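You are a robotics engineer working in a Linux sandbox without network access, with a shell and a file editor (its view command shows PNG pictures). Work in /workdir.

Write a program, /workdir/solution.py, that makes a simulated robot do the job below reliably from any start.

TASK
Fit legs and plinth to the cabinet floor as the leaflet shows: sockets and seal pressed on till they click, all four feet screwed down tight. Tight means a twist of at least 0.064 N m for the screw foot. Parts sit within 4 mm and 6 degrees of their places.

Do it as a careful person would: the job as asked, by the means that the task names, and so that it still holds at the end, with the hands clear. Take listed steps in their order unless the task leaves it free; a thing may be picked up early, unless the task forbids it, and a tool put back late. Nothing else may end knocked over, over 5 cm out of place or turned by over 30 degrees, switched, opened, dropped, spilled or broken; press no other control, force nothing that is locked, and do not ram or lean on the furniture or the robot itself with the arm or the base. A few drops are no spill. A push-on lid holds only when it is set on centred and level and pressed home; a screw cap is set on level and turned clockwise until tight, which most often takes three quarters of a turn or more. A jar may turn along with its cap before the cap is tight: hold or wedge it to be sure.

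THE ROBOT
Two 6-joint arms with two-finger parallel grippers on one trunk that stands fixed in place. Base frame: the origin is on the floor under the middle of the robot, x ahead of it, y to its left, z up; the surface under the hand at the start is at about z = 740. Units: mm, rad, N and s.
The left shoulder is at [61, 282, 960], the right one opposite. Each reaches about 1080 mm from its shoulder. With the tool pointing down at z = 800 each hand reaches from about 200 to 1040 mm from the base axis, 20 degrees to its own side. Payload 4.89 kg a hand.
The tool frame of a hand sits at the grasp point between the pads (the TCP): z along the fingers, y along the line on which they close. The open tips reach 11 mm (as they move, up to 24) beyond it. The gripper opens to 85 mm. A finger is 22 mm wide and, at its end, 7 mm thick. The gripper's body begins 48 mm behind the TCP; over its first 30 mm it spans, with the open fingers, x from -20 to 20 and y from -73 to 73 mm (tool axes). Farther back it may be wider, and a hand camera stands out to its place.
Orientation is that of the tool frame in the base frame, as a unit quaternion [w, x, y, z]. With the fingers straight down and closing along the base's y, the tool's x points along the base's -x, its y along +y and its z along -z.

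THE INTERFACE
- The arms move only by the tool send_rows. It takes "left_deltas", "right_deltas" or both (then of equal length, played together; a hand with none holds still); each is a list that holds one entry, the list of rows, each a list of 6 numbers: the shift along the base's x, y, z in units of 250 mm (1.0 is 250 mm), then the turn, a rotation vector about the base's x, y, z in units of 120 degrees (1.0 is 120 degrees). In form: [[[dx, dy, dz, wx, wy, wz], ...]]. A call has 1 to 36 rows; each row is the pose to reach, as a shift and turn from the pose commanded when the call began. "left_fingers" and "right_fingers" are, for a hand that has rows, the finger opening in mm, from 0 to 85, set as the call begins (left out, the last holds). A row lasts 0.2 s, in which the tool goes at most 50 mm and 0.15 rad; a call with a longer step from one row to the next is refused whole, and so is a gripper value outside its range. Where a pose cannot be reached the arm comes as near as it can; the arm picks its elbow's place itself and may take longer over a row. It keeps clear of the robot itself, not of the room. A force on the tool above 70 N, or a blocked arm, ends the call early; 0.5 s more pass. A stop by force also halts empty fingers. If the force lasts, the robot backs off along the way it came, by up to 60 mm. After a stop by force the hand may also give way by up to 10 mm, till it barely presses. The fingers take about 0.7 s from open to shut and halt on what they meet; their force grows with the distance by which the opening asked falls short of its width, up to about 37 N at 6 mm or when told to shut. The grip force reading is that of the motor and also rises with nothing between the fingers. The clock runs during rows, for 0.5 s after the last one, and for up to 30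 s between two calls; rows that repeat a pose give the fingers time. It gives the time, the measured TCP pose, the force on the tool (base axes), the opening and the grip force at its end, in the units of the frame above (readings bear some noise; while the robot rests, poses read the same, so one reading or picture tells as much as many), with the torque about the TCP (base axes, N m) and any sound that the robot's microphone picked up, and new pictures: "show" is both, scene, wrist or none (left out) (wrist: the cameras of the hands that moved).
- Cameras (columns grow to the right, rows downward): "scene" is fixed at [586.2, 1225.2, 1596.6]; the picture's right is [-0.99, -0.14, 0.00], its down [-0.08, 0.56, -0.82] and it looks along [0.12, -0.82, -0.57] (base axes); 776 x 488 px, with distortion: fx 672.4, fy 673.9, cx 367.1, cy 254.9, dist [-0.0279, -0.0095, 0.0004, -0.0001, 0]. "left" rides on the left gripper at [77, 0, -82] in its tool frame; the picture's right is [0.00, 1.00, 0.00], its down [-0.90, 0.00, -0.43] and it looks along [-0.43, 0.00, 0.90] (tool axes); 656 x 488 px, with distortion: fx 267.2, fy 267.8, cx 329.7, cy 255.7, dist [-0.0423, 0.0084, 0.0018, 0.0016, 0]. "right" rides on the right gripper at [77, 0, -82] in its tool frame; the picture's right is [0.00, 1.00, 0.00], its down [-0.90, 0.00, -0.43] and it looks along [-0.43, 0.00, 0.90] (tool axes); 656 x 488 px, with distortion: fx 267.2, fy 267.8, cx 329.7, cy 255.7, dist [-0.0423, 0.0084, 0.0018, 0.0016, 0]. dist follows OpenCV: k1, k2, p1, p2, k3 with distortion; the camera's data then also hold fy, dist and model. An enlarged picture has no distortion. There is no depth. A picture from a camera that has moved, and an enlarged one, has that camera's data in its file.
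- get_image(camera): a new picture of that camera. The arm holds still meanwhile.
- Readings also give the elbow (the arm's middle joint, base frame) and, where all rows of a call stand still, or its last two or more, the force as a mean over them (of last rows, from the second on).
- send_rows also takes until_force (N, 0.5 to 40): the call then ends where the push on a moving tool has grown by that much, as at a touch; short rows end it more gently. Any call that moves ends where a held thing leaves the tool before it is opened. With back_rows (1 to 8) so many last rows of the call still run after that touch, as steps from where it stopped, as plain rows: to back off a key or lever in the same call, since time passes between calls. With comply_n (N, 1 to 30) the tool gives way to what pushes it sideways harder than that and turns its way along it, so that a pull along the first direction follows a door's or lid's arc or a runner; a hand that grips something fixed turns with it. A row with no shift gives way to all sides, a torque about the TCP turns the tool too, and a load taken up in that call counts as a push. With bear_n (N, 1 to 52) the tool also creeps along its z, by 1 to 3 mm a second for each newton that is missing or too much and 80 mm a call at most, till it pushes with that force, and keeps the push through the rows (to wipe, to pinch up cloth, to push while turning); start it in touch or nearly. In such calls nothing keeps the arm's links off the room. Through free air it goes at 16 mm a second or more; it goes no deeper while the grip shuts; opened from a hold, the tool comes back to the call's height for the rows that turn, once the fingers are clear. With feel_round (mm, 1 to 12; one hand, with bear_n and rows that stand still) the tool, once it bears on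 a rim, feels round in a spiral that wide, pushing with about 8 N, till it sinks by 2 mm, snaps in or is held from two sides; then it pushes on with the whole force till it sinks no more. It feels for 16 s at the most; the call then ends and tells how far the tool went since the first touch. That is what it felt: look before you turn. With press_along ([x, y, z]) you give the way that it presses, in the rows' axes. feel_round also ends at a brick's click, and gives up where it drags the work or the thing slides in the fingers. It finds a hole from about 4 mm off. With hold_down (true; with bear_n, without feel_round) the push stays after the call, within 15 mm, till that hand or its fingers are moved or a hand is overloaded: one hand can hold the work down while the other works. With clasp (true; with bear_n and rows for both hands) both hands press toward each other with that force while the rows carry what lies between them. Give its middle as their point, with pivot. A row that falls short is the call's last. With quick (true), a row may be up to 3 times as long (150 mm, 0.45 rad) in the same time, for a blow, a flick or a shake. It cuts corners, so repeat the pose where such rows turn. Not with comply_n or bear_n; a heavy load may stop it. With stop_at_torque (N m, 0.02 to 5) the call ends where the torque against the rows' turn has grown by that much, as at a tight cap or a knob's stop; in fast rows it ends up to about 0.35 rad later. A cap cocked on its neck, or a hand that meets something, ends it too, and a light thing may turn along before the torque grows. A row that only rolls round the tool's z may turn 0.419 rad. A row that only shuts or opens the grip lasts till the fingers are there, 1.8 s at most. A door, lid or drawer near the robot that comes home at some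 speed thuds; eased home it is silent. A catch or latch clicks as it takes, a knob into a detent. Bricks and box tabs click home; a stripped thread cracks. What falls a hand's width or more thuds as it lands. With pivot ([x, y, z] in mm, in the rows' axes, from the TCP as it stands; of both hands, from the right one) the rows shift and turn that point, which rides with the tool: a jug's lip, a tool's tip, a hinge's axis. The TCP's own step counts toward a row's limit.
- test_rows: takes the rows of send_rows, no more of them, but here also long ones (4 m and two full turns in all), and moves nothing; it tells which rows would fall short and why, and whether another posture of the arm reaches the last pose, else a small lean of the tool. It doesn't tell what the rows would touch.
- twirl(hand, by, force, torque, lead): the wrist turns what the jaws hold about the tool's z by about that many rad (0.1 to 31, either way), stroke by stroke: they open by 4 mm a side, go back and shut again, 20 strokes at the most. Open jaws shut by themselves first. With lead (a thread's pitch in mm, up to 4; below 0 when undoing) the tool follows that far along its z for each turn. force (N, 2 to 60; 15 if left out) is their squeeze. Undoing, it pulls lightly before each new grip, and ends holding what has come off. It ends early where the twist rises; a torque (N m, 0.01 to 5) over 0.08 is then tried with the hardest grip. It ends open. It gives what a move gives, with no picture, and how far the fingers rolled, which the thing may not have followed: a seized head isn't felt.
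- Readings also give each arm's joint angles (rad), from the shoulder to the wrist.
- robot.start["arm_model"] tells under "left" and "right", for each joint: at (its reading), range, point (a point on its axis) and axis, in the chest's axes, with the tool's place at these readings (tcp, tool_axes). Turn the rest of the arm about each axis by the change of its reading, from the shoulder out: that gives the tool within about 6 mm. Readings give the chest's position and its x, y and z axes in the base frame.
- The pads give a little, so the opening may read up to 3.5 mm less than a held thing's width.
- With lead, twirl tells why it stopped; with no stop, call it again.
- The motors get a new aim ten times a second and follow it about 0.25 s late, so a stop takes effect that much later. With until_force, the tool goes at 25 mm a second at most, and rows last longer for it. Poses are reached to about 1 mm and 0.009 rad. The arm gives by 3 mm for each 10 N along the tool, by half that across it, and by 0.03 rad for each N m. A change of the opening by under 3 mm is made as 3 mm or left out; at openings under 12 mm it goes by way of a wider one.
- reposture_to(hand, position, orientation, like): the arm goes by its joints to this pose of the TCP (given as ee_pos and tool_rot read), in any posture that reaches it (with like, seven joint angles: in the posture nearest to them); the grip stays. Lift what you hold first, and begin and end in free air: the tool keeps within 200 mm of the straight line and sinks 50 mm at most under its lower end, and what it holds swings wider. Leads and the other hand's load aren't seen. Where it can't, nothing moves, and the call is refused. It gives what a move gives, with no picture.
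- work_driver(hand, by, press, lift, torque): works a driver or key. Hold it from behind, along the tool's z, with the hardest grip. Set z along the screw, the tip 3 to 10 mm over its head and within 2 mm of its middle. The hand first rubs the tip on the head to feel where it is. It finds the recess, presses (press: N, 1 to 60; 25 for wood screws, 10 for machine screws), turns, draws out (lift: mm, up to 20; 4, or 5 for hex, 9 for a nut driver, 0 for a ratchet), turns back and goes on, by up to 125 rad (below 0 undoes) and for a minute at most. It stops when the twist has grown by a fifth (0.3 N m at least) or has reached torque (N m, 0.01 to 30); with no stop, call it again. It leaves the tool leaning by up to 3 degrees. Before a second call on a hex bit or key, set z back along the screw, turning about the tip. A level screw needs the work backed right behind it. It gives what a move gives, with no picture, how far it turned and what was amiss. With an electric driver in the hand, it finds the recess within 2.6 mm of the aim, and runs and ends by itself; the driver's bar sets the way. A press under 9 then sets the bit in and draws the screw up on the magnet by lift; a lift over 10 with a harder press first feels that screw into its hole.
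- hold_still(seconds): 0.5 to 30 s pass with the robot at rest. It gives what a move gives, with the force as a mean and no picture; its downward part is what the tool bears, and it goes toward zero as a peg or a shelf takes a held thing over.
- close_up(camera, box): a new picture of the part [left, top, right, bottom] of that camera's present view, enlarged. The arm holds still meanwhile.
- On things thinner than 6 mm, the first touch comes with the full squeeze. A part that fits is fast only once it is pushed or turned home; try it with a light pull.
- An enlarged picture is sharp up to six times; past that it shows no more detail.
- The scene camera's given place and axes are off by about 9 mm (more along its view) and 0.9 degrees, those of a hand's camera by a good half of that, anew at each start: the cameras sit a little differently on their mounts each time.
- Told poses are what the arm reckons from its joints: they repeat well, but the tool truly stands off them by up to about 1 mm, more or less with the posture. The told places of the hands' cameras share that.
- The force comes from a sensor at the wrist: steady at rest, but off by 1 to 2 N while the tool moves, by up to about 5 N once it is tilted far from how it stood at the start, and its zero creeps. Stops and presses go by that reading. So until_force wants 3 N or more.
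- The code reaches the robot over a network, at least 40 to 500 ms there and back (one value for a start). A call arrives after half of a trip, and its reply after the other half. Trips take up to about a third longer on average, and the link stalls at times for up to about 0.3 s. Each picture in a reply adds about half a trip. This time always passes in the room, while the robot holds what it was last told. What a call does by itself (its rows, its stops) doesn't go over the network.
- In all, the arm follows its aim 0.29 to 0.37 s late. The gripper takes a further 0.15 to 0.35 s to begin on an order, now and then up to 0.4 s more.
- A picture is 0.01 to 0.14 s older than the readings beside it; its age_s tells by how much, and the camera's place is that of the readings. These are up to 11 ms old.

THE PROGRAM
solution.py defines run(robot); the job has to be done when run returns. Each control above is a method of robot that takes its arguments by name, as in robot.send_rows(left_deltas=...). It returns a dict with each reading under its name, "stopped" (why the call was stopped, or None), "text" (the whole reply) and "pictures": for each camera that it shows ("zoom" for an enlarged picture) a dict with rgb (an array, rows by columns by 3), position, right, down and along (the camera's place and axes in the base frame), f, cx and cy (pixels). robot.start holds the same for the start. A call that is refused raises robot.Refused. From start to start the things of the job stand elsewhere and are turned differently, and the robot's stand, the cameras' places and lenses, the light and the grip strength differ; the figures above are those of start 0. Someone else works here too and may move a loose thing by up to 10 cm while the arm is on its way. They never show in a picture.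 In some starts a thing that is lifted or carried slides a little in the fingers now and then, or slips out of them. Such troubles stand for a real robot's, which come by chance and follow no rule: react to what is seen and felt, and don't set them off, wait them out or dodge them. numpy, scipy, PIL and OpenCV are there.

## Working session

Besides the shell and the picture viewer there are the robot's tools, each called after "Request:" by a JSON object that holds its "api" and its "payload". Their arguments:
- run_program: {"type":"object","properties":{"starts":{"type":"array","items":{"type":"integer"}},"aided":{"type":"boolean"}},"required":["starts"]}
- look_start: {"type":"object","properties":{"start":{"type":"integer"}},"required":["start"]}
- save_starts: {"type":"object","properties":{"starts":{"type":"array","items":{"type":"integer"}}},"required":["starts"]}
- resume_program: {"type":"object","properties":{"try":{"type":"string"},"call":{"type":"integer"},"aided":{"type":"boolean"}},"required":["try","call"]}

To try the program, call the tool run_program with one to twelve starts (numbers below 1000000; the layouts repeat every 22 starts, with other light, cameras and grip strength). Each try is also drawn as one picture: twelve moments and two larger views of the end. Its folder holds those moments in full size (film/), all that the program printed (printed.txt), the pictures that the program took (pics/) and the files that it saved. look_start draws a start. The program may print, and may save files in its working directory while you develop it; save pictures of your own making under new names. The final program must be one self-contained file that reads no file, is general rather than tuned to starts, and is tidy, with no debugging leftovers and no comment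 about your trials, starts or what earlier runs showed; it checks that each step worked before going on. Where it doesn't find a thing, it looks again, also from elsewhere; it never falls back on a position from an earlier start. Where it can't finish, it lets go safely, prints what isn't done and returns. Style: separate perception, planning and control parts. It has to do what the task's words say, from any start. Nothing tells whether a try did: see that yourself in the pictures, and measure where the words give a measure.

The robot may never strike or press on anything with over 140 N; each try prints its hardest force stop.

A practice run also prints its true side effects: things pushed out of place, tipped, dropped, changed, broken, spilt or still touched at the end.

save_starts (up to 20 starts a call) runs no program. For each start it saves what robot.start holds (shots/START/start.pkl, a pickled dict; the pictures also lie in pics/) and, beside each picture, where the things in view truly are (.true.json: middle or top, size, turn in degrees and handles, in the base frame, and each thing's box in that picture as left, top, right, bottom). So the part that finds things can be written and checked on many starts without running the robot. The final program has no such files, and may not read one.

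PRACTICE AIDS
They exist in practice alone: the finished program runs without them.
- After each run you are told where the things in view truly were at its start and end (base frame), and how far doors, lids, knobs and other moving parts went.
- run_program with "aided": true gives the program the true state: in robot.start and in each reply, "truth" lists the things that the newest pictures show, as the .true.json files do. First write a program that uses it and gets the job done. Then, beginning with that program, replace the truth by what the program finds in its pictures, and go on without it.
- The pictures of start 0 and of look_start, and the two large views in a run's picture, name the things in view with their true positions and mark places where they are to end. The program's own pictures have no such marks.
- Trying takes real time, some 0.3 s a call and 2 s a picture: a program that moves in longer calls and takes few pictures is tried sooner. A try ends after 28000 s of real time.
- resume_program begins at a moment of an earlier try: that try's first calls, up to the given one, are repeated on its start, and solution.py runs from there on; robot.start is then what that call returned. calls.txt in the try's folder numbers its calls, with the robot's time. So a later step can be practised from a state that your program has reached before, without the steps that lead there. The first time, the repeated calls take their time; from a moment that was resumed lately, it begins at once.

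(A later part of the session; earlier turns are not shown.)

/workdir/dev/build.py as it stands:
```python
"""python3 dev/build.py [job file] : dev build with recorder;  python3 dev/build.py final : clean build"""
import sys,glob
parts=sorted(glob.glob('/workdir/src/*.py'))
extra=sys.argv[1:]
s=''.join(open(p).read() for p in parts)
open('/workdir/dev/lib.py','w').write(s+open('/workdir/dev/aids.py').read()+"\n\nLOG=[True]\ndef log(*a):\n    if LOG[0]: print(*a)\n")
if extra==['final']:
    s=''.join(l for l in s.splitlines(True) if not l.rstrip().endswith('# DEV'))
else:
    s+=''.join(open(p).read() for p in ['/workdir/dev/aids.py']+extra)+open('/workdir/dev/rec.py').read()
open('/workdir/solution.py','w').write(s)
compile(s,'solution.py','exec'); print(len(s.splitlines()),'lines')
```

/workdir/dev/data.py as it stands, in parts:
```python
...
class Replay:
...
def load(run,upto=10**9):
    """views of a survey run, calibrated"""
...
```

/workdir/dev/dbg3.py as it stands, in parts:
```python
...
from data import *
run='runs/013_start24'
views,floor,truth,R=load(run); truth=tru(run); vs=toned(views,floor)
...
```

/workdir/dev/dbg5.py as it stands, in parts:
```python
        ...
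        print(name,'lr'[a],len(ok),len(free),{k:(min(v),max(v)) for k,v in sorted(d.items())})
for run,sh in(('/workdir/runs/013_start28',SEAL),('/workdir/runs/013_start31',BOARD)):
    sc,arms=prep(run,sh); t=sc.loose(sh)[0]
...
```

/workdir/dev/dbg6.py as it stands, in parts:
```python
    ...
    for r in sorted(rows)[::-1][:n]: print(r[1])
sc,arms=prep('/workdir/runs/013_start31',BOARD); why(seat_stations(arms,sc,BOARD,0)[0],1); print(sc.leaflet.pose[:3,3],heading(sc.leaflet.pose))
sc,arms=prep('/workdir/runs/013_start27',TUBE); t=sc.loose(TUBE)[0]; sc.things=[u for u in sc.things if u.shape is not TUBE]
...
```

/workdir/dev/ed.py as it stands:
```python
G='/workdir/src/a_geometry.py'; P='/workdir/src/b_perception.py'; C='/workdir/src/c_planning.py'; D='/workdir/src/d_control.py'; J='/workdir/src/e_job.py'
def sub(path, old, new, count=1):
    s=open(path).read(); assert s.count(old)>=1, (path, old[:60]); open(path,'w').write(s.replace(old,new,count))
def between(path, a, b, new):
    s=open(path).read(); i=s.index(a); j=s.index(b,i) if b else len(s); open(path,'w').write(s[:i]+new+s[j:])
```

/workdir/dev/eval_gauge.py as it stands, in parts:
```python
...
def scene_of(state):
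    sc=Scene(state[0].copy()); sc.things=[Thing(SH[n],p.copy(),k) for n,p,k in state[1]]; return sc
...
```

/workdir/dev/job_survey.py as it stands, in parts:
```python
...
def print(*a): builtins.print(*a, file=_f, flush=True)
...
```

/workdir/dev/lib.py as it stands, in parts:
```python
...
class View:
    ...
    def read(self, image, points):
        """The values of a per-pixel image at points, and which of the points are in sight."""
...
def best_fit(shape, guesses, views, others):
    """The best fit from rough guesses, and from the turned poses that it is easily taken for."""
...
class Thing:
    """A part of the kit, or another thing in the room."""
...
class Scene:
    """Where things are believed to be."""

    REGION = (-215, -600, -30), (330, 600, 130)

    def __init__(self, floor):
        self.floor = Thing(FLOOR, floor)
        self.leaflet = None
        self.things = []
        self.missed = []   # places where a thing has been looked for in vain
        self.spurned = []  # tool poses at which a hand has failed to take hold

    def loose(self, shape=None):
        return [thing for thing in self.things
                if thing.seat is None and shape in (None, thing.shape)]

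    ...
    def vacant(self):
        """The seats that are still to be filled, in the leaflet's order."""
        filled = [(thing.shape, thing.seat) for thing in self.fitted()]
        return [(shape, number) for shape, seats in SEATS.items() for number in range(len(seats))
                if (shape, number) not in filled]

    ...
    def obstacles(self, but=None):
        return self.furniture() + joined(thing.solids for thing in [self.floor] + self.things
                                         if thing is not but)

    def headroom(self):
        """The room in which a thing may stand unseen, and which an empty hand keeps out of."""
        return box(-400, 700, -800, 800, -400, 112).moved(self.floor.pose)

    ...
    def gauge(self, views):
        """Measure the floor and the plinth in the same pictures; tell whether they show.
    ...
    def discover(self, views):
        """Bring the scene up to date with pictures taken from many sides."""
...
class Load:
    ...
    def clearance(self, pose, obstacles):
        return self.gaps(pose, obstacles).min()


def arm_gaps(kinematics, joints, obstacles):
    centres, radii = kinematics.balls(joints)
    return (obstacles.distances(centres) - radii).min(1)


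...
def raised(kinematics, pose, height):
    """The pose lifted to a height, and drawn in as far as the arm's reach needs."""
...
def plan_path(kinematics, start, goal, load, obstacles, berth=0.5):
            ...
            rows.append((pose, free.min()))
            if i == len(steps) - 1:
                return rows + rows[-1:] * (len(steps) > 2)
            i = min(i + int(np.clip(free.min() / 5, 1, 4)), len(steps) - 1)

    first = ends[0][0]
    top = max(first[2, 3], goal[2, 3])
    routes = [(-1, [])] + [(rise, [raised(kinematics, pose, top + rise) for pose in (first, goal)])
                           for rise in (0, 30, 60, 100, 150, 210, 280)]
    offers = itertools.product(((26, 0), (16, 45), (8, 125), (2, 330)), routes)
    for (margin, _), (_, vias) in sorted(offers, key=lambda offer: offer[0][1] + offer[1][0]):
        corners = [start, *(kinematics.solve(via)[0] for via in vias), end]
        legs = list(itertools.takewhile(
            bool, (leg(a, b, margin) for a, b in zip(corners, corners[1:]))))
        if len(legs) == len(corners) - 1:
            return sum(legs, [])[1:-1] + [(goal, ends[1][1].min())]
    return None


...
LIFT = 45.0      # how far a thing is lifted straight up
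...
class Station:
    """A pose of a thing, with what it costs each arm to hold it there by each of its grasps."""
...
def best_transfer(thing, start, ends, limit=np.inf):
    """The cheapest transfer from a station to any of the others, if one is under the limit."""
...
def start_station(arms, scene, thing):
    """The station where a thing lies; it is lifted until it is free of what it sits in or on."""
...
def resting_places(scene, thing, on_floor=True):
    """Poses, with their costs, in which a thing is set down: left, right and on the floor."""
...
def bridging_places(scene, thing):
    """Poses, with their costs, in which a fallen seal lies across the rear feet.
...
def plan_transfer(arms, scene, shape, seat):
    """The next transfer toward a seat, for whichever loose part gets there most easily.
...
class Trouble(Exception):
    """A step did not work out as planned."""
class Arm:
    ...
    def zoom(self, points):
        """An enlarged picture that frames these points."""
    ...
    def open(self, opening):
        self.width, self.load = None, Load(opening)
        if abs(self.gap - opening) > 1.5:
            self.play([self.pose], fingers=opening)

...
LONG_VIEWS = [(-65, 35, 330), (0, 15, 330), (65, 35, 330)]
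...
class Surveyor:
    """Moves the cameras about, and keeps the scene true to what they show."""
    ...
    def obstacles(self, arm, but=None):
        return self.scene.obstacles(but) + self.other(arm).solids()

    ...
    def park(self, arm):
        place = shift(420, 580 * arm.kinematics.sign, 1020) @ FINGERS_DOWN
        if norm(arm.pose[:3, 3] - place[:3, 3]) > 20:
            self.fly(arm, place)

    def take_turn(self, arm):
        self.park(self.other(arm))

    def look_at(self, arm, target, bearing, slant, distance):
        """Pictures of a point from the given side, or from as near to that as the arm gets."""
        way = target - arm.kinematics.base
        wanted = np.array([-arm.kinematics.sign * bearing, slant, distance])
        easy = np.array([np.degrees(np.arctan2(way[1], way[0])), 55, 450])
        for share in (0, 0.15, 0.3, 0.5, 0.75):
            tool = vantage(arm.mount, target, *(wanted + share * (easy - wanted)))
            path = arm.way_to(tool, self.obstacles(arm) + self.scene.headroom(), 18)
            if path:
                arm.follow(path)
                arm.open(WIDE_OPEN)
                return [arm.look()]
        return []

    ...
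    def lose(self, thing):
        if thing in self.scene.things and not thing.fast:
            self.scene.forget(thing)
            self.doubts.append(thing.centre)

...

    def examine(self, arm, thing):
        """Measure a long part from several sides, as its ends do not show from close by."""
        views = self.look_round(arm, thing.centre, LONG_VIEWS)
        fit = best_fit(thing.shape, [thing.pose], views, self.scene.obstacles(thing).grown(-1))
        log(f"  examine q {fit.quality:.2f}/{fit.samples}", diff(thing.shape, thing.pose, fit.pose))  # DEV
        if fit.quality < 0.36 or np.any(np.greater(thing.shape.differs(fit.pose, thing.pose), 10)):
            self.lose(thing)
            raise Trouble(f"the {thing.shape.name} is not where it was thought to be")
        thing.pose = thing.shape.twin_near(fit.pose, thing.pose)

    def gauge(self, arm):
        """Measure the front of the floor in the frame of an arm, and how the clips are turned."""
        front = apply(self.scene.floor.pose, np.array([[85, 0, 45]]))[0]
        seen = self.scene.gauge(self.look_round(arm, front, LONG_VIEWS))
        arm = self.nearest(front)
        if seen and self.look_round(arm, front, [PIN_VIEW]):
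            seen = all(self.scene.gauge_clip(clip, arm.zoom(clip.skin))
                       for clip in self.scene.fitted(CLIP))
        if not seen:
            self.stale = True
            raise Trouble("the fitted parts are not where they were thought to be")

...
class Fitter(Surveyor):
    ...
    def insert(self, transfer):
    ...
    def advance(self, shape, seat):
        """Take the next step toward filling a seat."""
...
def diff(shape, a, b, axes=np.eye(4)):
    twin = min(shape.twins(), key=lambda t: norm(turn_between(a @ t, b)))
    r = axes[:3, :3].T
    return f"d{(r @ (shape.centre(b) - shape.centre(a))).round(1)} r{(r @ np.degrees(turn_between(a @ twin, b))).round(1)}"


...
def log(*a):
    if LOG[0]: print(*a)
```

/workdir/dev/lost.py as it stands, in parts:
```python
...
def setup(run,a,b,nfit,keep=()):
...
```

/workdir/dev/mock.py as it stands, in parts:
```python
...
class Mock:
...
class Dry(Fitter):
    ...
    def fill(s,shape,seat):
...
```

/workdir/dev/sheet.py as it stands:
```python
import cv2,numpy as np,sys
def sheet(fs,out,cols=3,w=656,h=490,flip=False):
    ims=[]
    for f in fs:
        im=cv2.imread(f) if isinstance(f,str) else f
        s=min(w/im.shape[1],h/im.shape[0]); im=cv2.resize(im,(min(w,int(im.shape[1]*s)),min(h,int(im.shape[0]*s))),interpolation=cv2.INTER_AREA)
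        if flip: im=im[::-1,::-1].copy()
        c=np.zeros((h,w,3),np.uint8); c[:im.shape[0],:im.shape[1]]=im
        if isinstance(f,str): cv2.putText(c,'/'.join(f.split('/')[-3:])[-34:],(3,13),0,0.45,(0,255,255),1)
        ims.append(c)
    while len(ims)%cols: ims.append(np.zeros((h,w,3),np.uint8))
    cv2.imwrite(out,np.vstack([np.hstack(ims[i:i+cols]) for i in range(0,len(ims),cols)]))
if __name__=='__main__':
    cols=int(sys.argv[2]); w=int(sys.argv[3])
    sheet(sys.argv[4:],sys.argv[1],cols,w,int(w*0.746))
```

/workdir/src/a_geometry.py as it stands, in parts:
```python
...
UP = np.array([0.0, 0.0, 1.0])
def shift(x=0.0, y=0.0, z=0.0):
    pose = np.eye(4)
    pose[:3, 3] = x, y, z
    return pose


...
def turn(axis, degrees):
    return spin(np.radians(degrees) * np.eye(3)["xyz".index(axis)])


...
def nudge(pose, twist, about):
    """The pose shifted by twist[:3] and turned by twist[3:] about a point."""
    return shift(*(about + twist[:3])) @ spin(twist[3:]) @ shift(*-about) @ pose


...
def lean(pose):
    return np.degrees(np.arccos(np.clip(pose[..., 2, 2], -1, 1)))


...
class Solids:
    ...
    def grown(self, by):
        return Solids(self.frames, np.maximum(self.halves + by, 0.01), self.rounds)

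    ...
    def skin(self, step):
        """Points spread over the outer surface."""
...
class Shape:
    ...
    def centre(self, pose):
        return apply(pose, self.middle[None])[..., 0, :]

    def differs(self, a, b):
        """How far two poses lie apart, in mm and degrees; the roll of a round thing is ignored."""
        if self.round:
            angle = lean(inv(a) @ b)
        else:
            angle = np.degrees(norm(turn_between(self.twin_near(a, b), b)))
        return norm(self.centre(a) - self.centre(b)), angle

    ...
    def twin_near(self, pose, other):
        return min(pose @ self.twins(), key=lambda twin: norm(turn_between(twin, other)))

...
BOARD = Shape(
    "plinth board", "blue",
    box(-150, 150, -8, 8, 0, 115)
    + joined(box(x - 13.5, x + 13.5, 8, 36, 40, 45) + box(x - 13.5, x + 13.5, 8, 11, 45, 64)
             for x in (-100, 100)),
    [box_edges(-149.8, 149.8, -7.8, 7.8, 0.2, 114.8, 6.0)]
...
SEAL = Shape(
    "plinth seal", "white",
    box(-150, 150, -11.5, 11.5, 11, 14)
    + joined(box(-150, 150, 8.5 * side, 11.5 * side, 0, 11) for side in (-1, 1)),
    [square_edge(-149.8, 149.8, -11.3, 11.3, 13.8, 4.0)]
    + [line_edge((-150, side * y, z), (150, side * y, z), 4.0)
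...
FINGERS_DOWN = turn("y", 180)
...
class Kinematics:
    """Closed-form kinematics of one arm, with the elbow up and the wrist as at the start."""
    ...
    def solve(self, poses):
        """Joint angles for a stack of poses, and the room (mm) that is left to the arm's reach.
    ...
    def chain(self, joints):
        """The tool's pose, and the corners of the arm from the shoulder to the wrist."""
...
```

```bash
cd /workdir && cat > /tmp/e3.py <<'E'
import sys; sys.path.insert(0,'dev')
from ed import *
sub(J,'''        """Pictures of a point from the given side, or from as near to that as the arm gets."""
''','''        """Pictures of a point from the given side, or from as near to that as the arm gets."""
        if arm_gaps(arm.kinematics, arm.joints, self.scene.headroom()).min() < 0:
            self.park(arm)
''')
between(J,'    def examine(self, arm, thing):','    def gauge(self, arm):','''    def examine(self, arm, thing):
        """Measure a long part from several sides, as its ends do not show from close by."""
        self.take_turn(arm)
        views = [view for sight in LONG_VIEWS for wide in self.look_at(arm, thing.centre, *sight)
                 for view in (wide, arm.zoom(thing.centre[None]))]
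        fit = best_fit(thing.shape, [thing.pose], views, self.scene.obstacles(thing).grown(-1))
        log(f"  examine q {fit.quality:.2f}/{fit.samples}", diff(thing.shape, thing.pose, fit.pose))  # DEV
        moved = max(thing.shape.differs(fit.pose, thing.pose)) > 10
        unseen = fit.quality < (0.55 if moved else 0.36)
        if unseen:
            self.lose(thing)
        thing.pose = thing.shape.twin_near(fit.pose, thing.pose)
        if unseen or moved:
            raise Trouble(f"the {thing.shape.name} does not lie as was thought")

''')
sub(P,'REGION = (-215, -600, -30), (330, 600, 130)','REGION = (-215, -600, -30), (330, 600, 146)')
E
python3 /tmp/e3.py && python3 dev/build.py && OMP_NUM_THREADS=1 python3 dev/test_fallen.py runs/013_start22 board; grep -h -A6 "DROP plinth board" runs/0{19,20,21}*/dev.txt | grep -E "DROP|found|board 0" | cut -c1-120
```

```text
2552 lines
plinth board lean 90 up [0. 1. 0.] h 8 ['clash', 'clash', 'clash', 'ol50x-100:33>0 p0 ol30x23:2 2s']
plinth board lean 90 up [-1.  0.  0.] h 148 ['<<plinth board 0: NOWAY plinth board to its place>> 0s', 'or40x-4:9>0 p0 or20x-22:2 3s', '<<plinth board 0: NOWAY plinth board to its place>> 0s', '<<plinth board 0: NOWAY plinth board to its place>> 0s']
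plinth board lean 0 up [0. 0. 1.] h 55 ['p0 or20x-22:2 1s', 'p0 or20x-22:1 1s', 'p0 or20x-22:2 0s', 'p0 ol30x3:4 1s']
plinth board lean 55 up [-0.  -0.8  0.6] h 38 ['p0 ol20x42:5 1s', 'p0 or30x-3:2 1s', 'or30x-83:15>0 p0 or20x-22:2 1s', 'ol0x-0:7>0 p0 or20x-22:1 1s']
plinth board lean 90 up [1. 0. 0.] h 152 ['or40x4:8>0 p0 or20x-22:1 3s', '<<plinth board 0: NOWAY plinth board to its place>> 0s', 'p0 ol40x4:4 1s', 'p0 ol40x4:2 1s']
plinth board lean 180 up [-0.  0. -1.] h 60 ['<<plinth board 0: NOWAY plinth board to its place>> 0s', '<<plinth board 0: NOWAY plinth board to its place>> 0s', '<<plinth board 0: NOWAY plinth board to its place>> 0s', '<<plinth board 0: NOWAY plinth board to its place>> 0s']
plinth board lean 112 up [-0.  -0.9 -0.4] h 29 ['clash', '<<plinth board 0: NOWAY plinth board to its place>> 0s', 'clash', '<<plinth board 0: NOWAY plinth board to its place>> 0s']
DROP plinth board [867.5, -354.1, 955.6] 1792.5
  found plinth board [ 859.7 -233.2  770.5] lean 82 q 0.77
TROUBLE no way is found to bring a plinth board to its place 1817.0
```

```bash
cd /workdir && cat > /tmp/t5.py <<'E'
import sys; sys.path.insert(0,'/workdir/dev')
from lost import *
def rng(run,t0,t1):
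    L=pickle.load(open(f'runs/{run}/log.pkl','rb')); clock=0; out=[]
    for n,(name,kw,r) in enumerate(L):
        clock=r.get('clock',clock)
        if name=='get_image' and t0<clock<t1: out.append(n)
    return out[0],out[-1]
run='020_start77'
sc,views,truth=setup(run,*rng(run,1796,1817.5),14); sc.discover(views)
R=Replay('runs/'+run); F=Surveyor(R); F.scene=sc
for k in range(3):
    tr=plan_transfer(F.arms,sc,BOARD,0); print(tr and (tr.arm.side,tr.cost,tr.grasp[:3,3],180-lean(tr.grasp),tr.end.seat,lean(tr.end.pose),tr.end.pose[:3,3]))
    if not tr or tr.end.seat is not None: break
    tr.thing.pose=tr.end.pose
print([(t.shape.name,t.pose) for t in sc.loose()])
E
python3 /tmp/t5.py; grep -c "" runs/019_*/dev.txt | head -3; grep -h -E "DROP " runs/0{18,19,20,21}*/dev.txt | cut -d' ' -f2,3 | sort | uniq -c; echo; grep -h -E "lost what|did not come up|swung|slid too" runs/0{13,14,15,16,18}*/dev.txt | cut -c1-70 | sort | uniq -c
```

```text
  found plinth board [ 860.6 -233.2  771. ] lean 82 q 0.78
  found plinth seal [ 793.6 -383.6  765.3] lean 1 q 0.87
None
[('plinth board', array([[  -0.99,    0.02,    0.16,  851.39],
       [  -0.16,   -0.13,   -0.98, -175.04],
       [   0.  ,   -0.99,    0.14,  777.13],
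       [   0.  ,    0.  ,    0.  ,    1.  ]])), ('plinth seal', array([[  -1.  ,   -0.  ,    0.  ,  793.57],
       [   0.  ,   -1.  ,    0.01, -383.65],
       [   0.  ,    0.01,    1.  ,  758.32],
       [   0.  ,    0.  ,    0.  ,    1.  ]]))]
runs/019_start48/dev.txt:273
runs/019_start52/dev.txt:296
runs/019_start53/dev.txt:273
      6 leg socket
      5 leg tube
      1 plinth board
      7 plinth clip
      9 plinth seal
      7 screw foot

      1 TROUBLE the left hand has lost what it held 1730.0
      1 TROUBLE the left hand has lost what it held 415.5
      1 TROUBLE the left hand has lost what it held 613.2
      1 TROUBLE the left hand has lost what it held 631.9
      1 TROUBLE the leg socket has slid too far in the fingers 212.9
      1 TROUBLE the leg tube did not come up with the hand 385.3
      1 TROUBLE the plinth clip has slid too far in the fingers 656.3
      1 TROUBLE the right hand has lost what it held 1607.9
```

```bash
cd /workdir && cp dev/job_drop.py dev/job_flip.py && sed -i 's/^DROPS, WEIGHTS = .*/DROPS, WEIGHTS = 1, (1, 2, 1, 1, 0.0, 0.0)/' dev/job_flip.py && cat >> dev/job_flip.py <<'E'


_plan, _steps = plan_transfer, []


def plan_transfer(arms, scene, shape, seat):
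    """Dev only: the seal is first turned over on purpose, by way of the feet."""
    global resting_turns
    if shape is SEAL and len(_steps) < 2:
        thing = scene.loose(SEAL)[0]
        obstacles = scene.obstacles(thing)
        if lean(thing.pose) < 45:
            fake = Thing(SEAL, turn("x", 90))
            poses = [pose for pose, _ in bridging_places(scene, fake) if lean(pose) > 45]
        else:
            angle = 90 if int(scene.floor.pose[0, 3] * 1000) % 3 == 0 else 143
            old, resting_turns = resting_turns, lambda thing: [(turn("x", angle * way), 10 * (angle > 90)) for way in (-1, 1)]
            poses = [pose for pose, _ in resting_places(scene, thing, False)]
            resting_turns = old
        _steps.append(1)
        transfer = best_transfer(thing, start_station(arms, scene, thing), [Station(arms, SEAL, pose, obstacles) for pose in poses])
        log("FLIP", transfer and lean(transfer.end.pose))
        if transfer:
            return transfer
    return _plan(arms, scene, shape, seat)
E
python3 dev/build.py dev/job_flip.py && cat dev/build.py && cat > /tmp/t6.py <<'E'
import sys; sys.argv=sys.argv[:1]; sys.path.insert(0,'/workdir/dev')
from mock import *
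src=open('dev/job_flip.py').read(); src=src[src.index('_plan, _steps'):]
for run in ('runs/013_start22','runs/013_start24','runs/013_start28','runs/013_start31'):
    if not hasattr(lib,'_orig'): lib._orig=lib.plan_transfer
    lib.plan_transfer=lib._orig; exec(src,lib.__dict__)
    M=Mock(run); F=Dry(M); F.scene=sc=scene_of(run); F.out=[]
    while sc.vacant()[0][0] is not SEAL:
        sh,seat=sc.vacant()[0]; t=sc.loose(sh)[0]; t.pose=sc.seat(sh,seat); t.seat=seat
    for k in range(2): F.advance(SEAL,0)
    t=sc.loose(SEAL)[0]; print(lean(t.pose),t.centre)
    if lean(t.pose)>120: 
        t.pose=nudge(t.pose,np.r_[0,0,0,Rotation.align_vectors(-UP,t.pose[:3,2])[0].as_rotvec()],t.centre); t.pose=shift(z=752-t.skin[:,2].min())@t.pose
    F.fill(SEAL,0); print(run,' '.join(F.out),flush=True)
E
OMP_NUM_THREADS=1 python3 /tmp/t6.py
```

```text
2625 lines
"""python3 dev/build.py [job file] : dev build with recorder;  python3 dev/build.py final : clean build"""
import sys,glob
parts=sorted(glob.glob('/workdir/src/*.py'))
extra=sys.argv[1:]
s=''.join(open(p).read() for p in parts)
open('/workdir/dev/lib.py','w').write(s+open('/workdir/dev/aids.py').read()+"\n\nLOG=[True]\ndef log(*a):\n    if LOG[0]: print(*a)\n")
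if extra==['final']:
    s=''.join(l for l in s.splitlines(True) if not l.rstrip().endswith('# DEV'))
else:
    s+=''.join(open(p).read() for p in ['/workdir/dev/aids.py']+extra)+open('/workdir/dev/rec.py').read()
open('/workdir/solution.py','w').write(s)
compile(s,'solution.py','exec'); print(len(s.splitlines()),'lines')
89.99999999999999 [745.2  469.33 751.08]
runs/013_start22 x3 sr0x0:3>90 x3 sl90x-60:15>90 x3 sl90x-60:24>90 g3 p0 x3 sr30x-7:4 v73Traceback (most recent call last):
  File "/tmp/t6.py", line 10, in <module>
    for k in range(2): F.advance(SEAL,0)
                       ~~~~~~~~~^^^^^^^^
  File "/workdir/dev/lib.py", line 2404, in advance
    self.set_down(transfer)
    ~~~~~~~~~~~~~^^^^^^^^^^
  File "/workdir/dev/lib.py", line 2213, in set_down
    arm.travel(over @ transfer.grasp, self.obstacles(arm, transfer.thing))
    ~~~~~~~~~~^^^^^^^^^^^^^^^^^^^^^^^^^^^^^^^^^^^^^^^^^^^^^^^^^^^^^^^^^^^^
  File "/workdir/dev/lib.py", line 1840, in travel
    raise Trouble(f"there is no free way for the {self.side} arm")
lib.Trouble: there is no free way for the left arm
```

```bash
cd /workdir && cat > /tmp/t7.py <<'E'
import sys; sys.argv=sys.argv[:1]; sys.path.insert(0,'/workdir/dev')
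from mock import *
src=open('dev/job_flip.py').read(); src=src[src.index('_plan, _steps'):]
run='runs/013_start24'
exec(src,lib.__dict__)
M=Mock(run); F=Dry(M); F.scene=sc=scene_of(run); F.out=[]
while sc.vacant()[0][0] is not SEAL:
    sh,seat=sc.vacant()[0]; t=sc.loose(sh)[0]; t.pose=sc.seat(sh,seat); t.seat=seat
try:
    for k in range(2): F.advance(SEAL,0)
except Trouble:
    tr=F.carried; a=tr.arm; print(F.out,a.pose,a.joints)
    goal=shift(z=LIFT)@tr.end.pose@tr.grasp; j,r=a.kinematics.solve(goal); print(goal,j,r)
    ob=F.obstacles(a,tr.thing)
    print(a.load.clearance(goal,ob),arm_gaps(a.kinematics,j,ob).min(),a.load.clearance(a.pose,ob))
    for rise in (0,60,150,280):
        v=[a.kinematics.solve(raised(a.kinematics,p,max(goal[2,3],a.pose[2,3])+rise)) for p in (a.pose,goal)]
        print(rise,v[0][1],v[1][1],[round(min(a.load.clearance(a.kinematics.chain(q)[0],ob),arm_gaps(a.kinematics,q,ob).min()+10)) for b,c in ((a.joints,v[0][0]),(v[0][0],v[1][0]),(v[1][0],j)) for q in np.linspace(b,c,7)])
E
OMP_NUM_THREADS=1 python3 /tmp/t7.py
```

```text
['x3', 'sl20x1:4>90', 'x3', 'sl90x-155:13>143'] [[ -1.    -0.    -0.   710.28]
 [  0.     0.    -1.   324.02]
 [  0.    -1.    -0.   945.5 ]
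 [  0.     0.     0.     1.  ]] [-0.42  0.84  1.27  0.53  0.42 -1.57]
[[  0.     0.     1.   590.21]
 [  0.6    0.8   -0.   -80.95]
 [ -0.8    0.6    0.   818.51]
 [  0.     0.     0.     1.  ]] [ 0.81  1.29  1.45  4.31  2.39 -0.65] 204.67903196523923
35.97221791998288 64.56077800274392 28.454052527094063
0 158.0009927332867 242.80164764327424 [28, 28, 28, 28, 28, 28, 28, 28, -14, -30, -29, -30, -30, 32, 32, 30, 25, 49, 43, 39, 36]
60 166.11849860771235 251.70598726116896 [28, 27, 31, 29, 29, 31, 26, 26, -3, -30, -28, -29, 27, 29, 29, 33, 30, 26, 48, 40, 36]
150 285.95834782340773 253.22192490272778 [28, 25, 29, 27, 30, 63, 32, 32, 36, 25, -27, -29, 26, 25, 25, 26, 29, 25, 30, 41, 36]
280 158.0009927332867 230.49312202944736 [28, 28, 28, 28, 28, 28, 28, 28, -11, -22, -30, -30, 28, 84, 84, 28, 34, 31, 30, 44, 36]
```

```bash
cd /workdir && cat > /tmp/e4.py <<'E'
import sys; sys.path.insert(0,'dev')
from ed import *
sub(C,'''                           for rise in (0, 30, 60, 100, 150, 210, 280)]
''','''                           for rise in (0, 30, 60, 100, 150, 210, 280)]
    hub = shift(*kinematics.base + (500, 0, 200)) @ FINGERS_DOWN
    routes += [(rise + 500, [vias[0], hub, vias[1]]) for rise, vias in routes[4:7]]
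''')
E
python3 /tmp/e4.py; python3 dev/build.py dev/job_flip.py; python3 - <<'E'
import sys; sys.path.insert(0,'/workdir/dev')
from data import *
R=Replay('/workdir/runs/013_start24')
for s in ('left','right'):
    k=Kinematics(R.start,s); print(k.base,k.solve(shift(*k.base+(500,0,200))@FINGERS_DOWN))
E
OMP_NUM_THREADS=1 python3 /tmp/t6.py
```

```text
2627 lines
[ 59.8 420.1 960. ] (array([-0.27, -0.02,  1.55,  1.53,  1.57, -0.27]), array(232.63))
[  59.8 -419.9  960. ] (array([-0.27, -0.02,  1.55,  1.53,  1.57, -0.27]), array(232.71))
89.99999999999999 [745.2  469.33 751.08]
runs/013_start22 x3 sr0x0:3>90 x3 sl90x-60:15>90 x3 sl90x-60:24>90 g3 p0 x3 sr30x-7:4 v73
143.0 [745.21 -80.98 773.51]
runs/013_start24 x3 sl20x1:4>90 x3 sl90x-155:13>143 x3 sl90x-155:19>0 g3 p0 x3 sl10x-3:1 v57
142.99999999999997 [794.96 -79.72 773.93]
runs/013_start28 x3 sr10x38:6>90 x3 sl90x-60:17>143 x3 sl180x-0:57>90 x3 sl90x60:26>90 g3 p0 x3 sl40x10:6 v70
143.0 [ 795.91 -279.73  773.96]
runs/013_start31 x3 sr0x0:3>90 x3 sr90x-60:16>143 x3 sr180x-0:57>90 x3 sl90x-0:29>0 g3 p0 x3 sr50x11:6 v70
```

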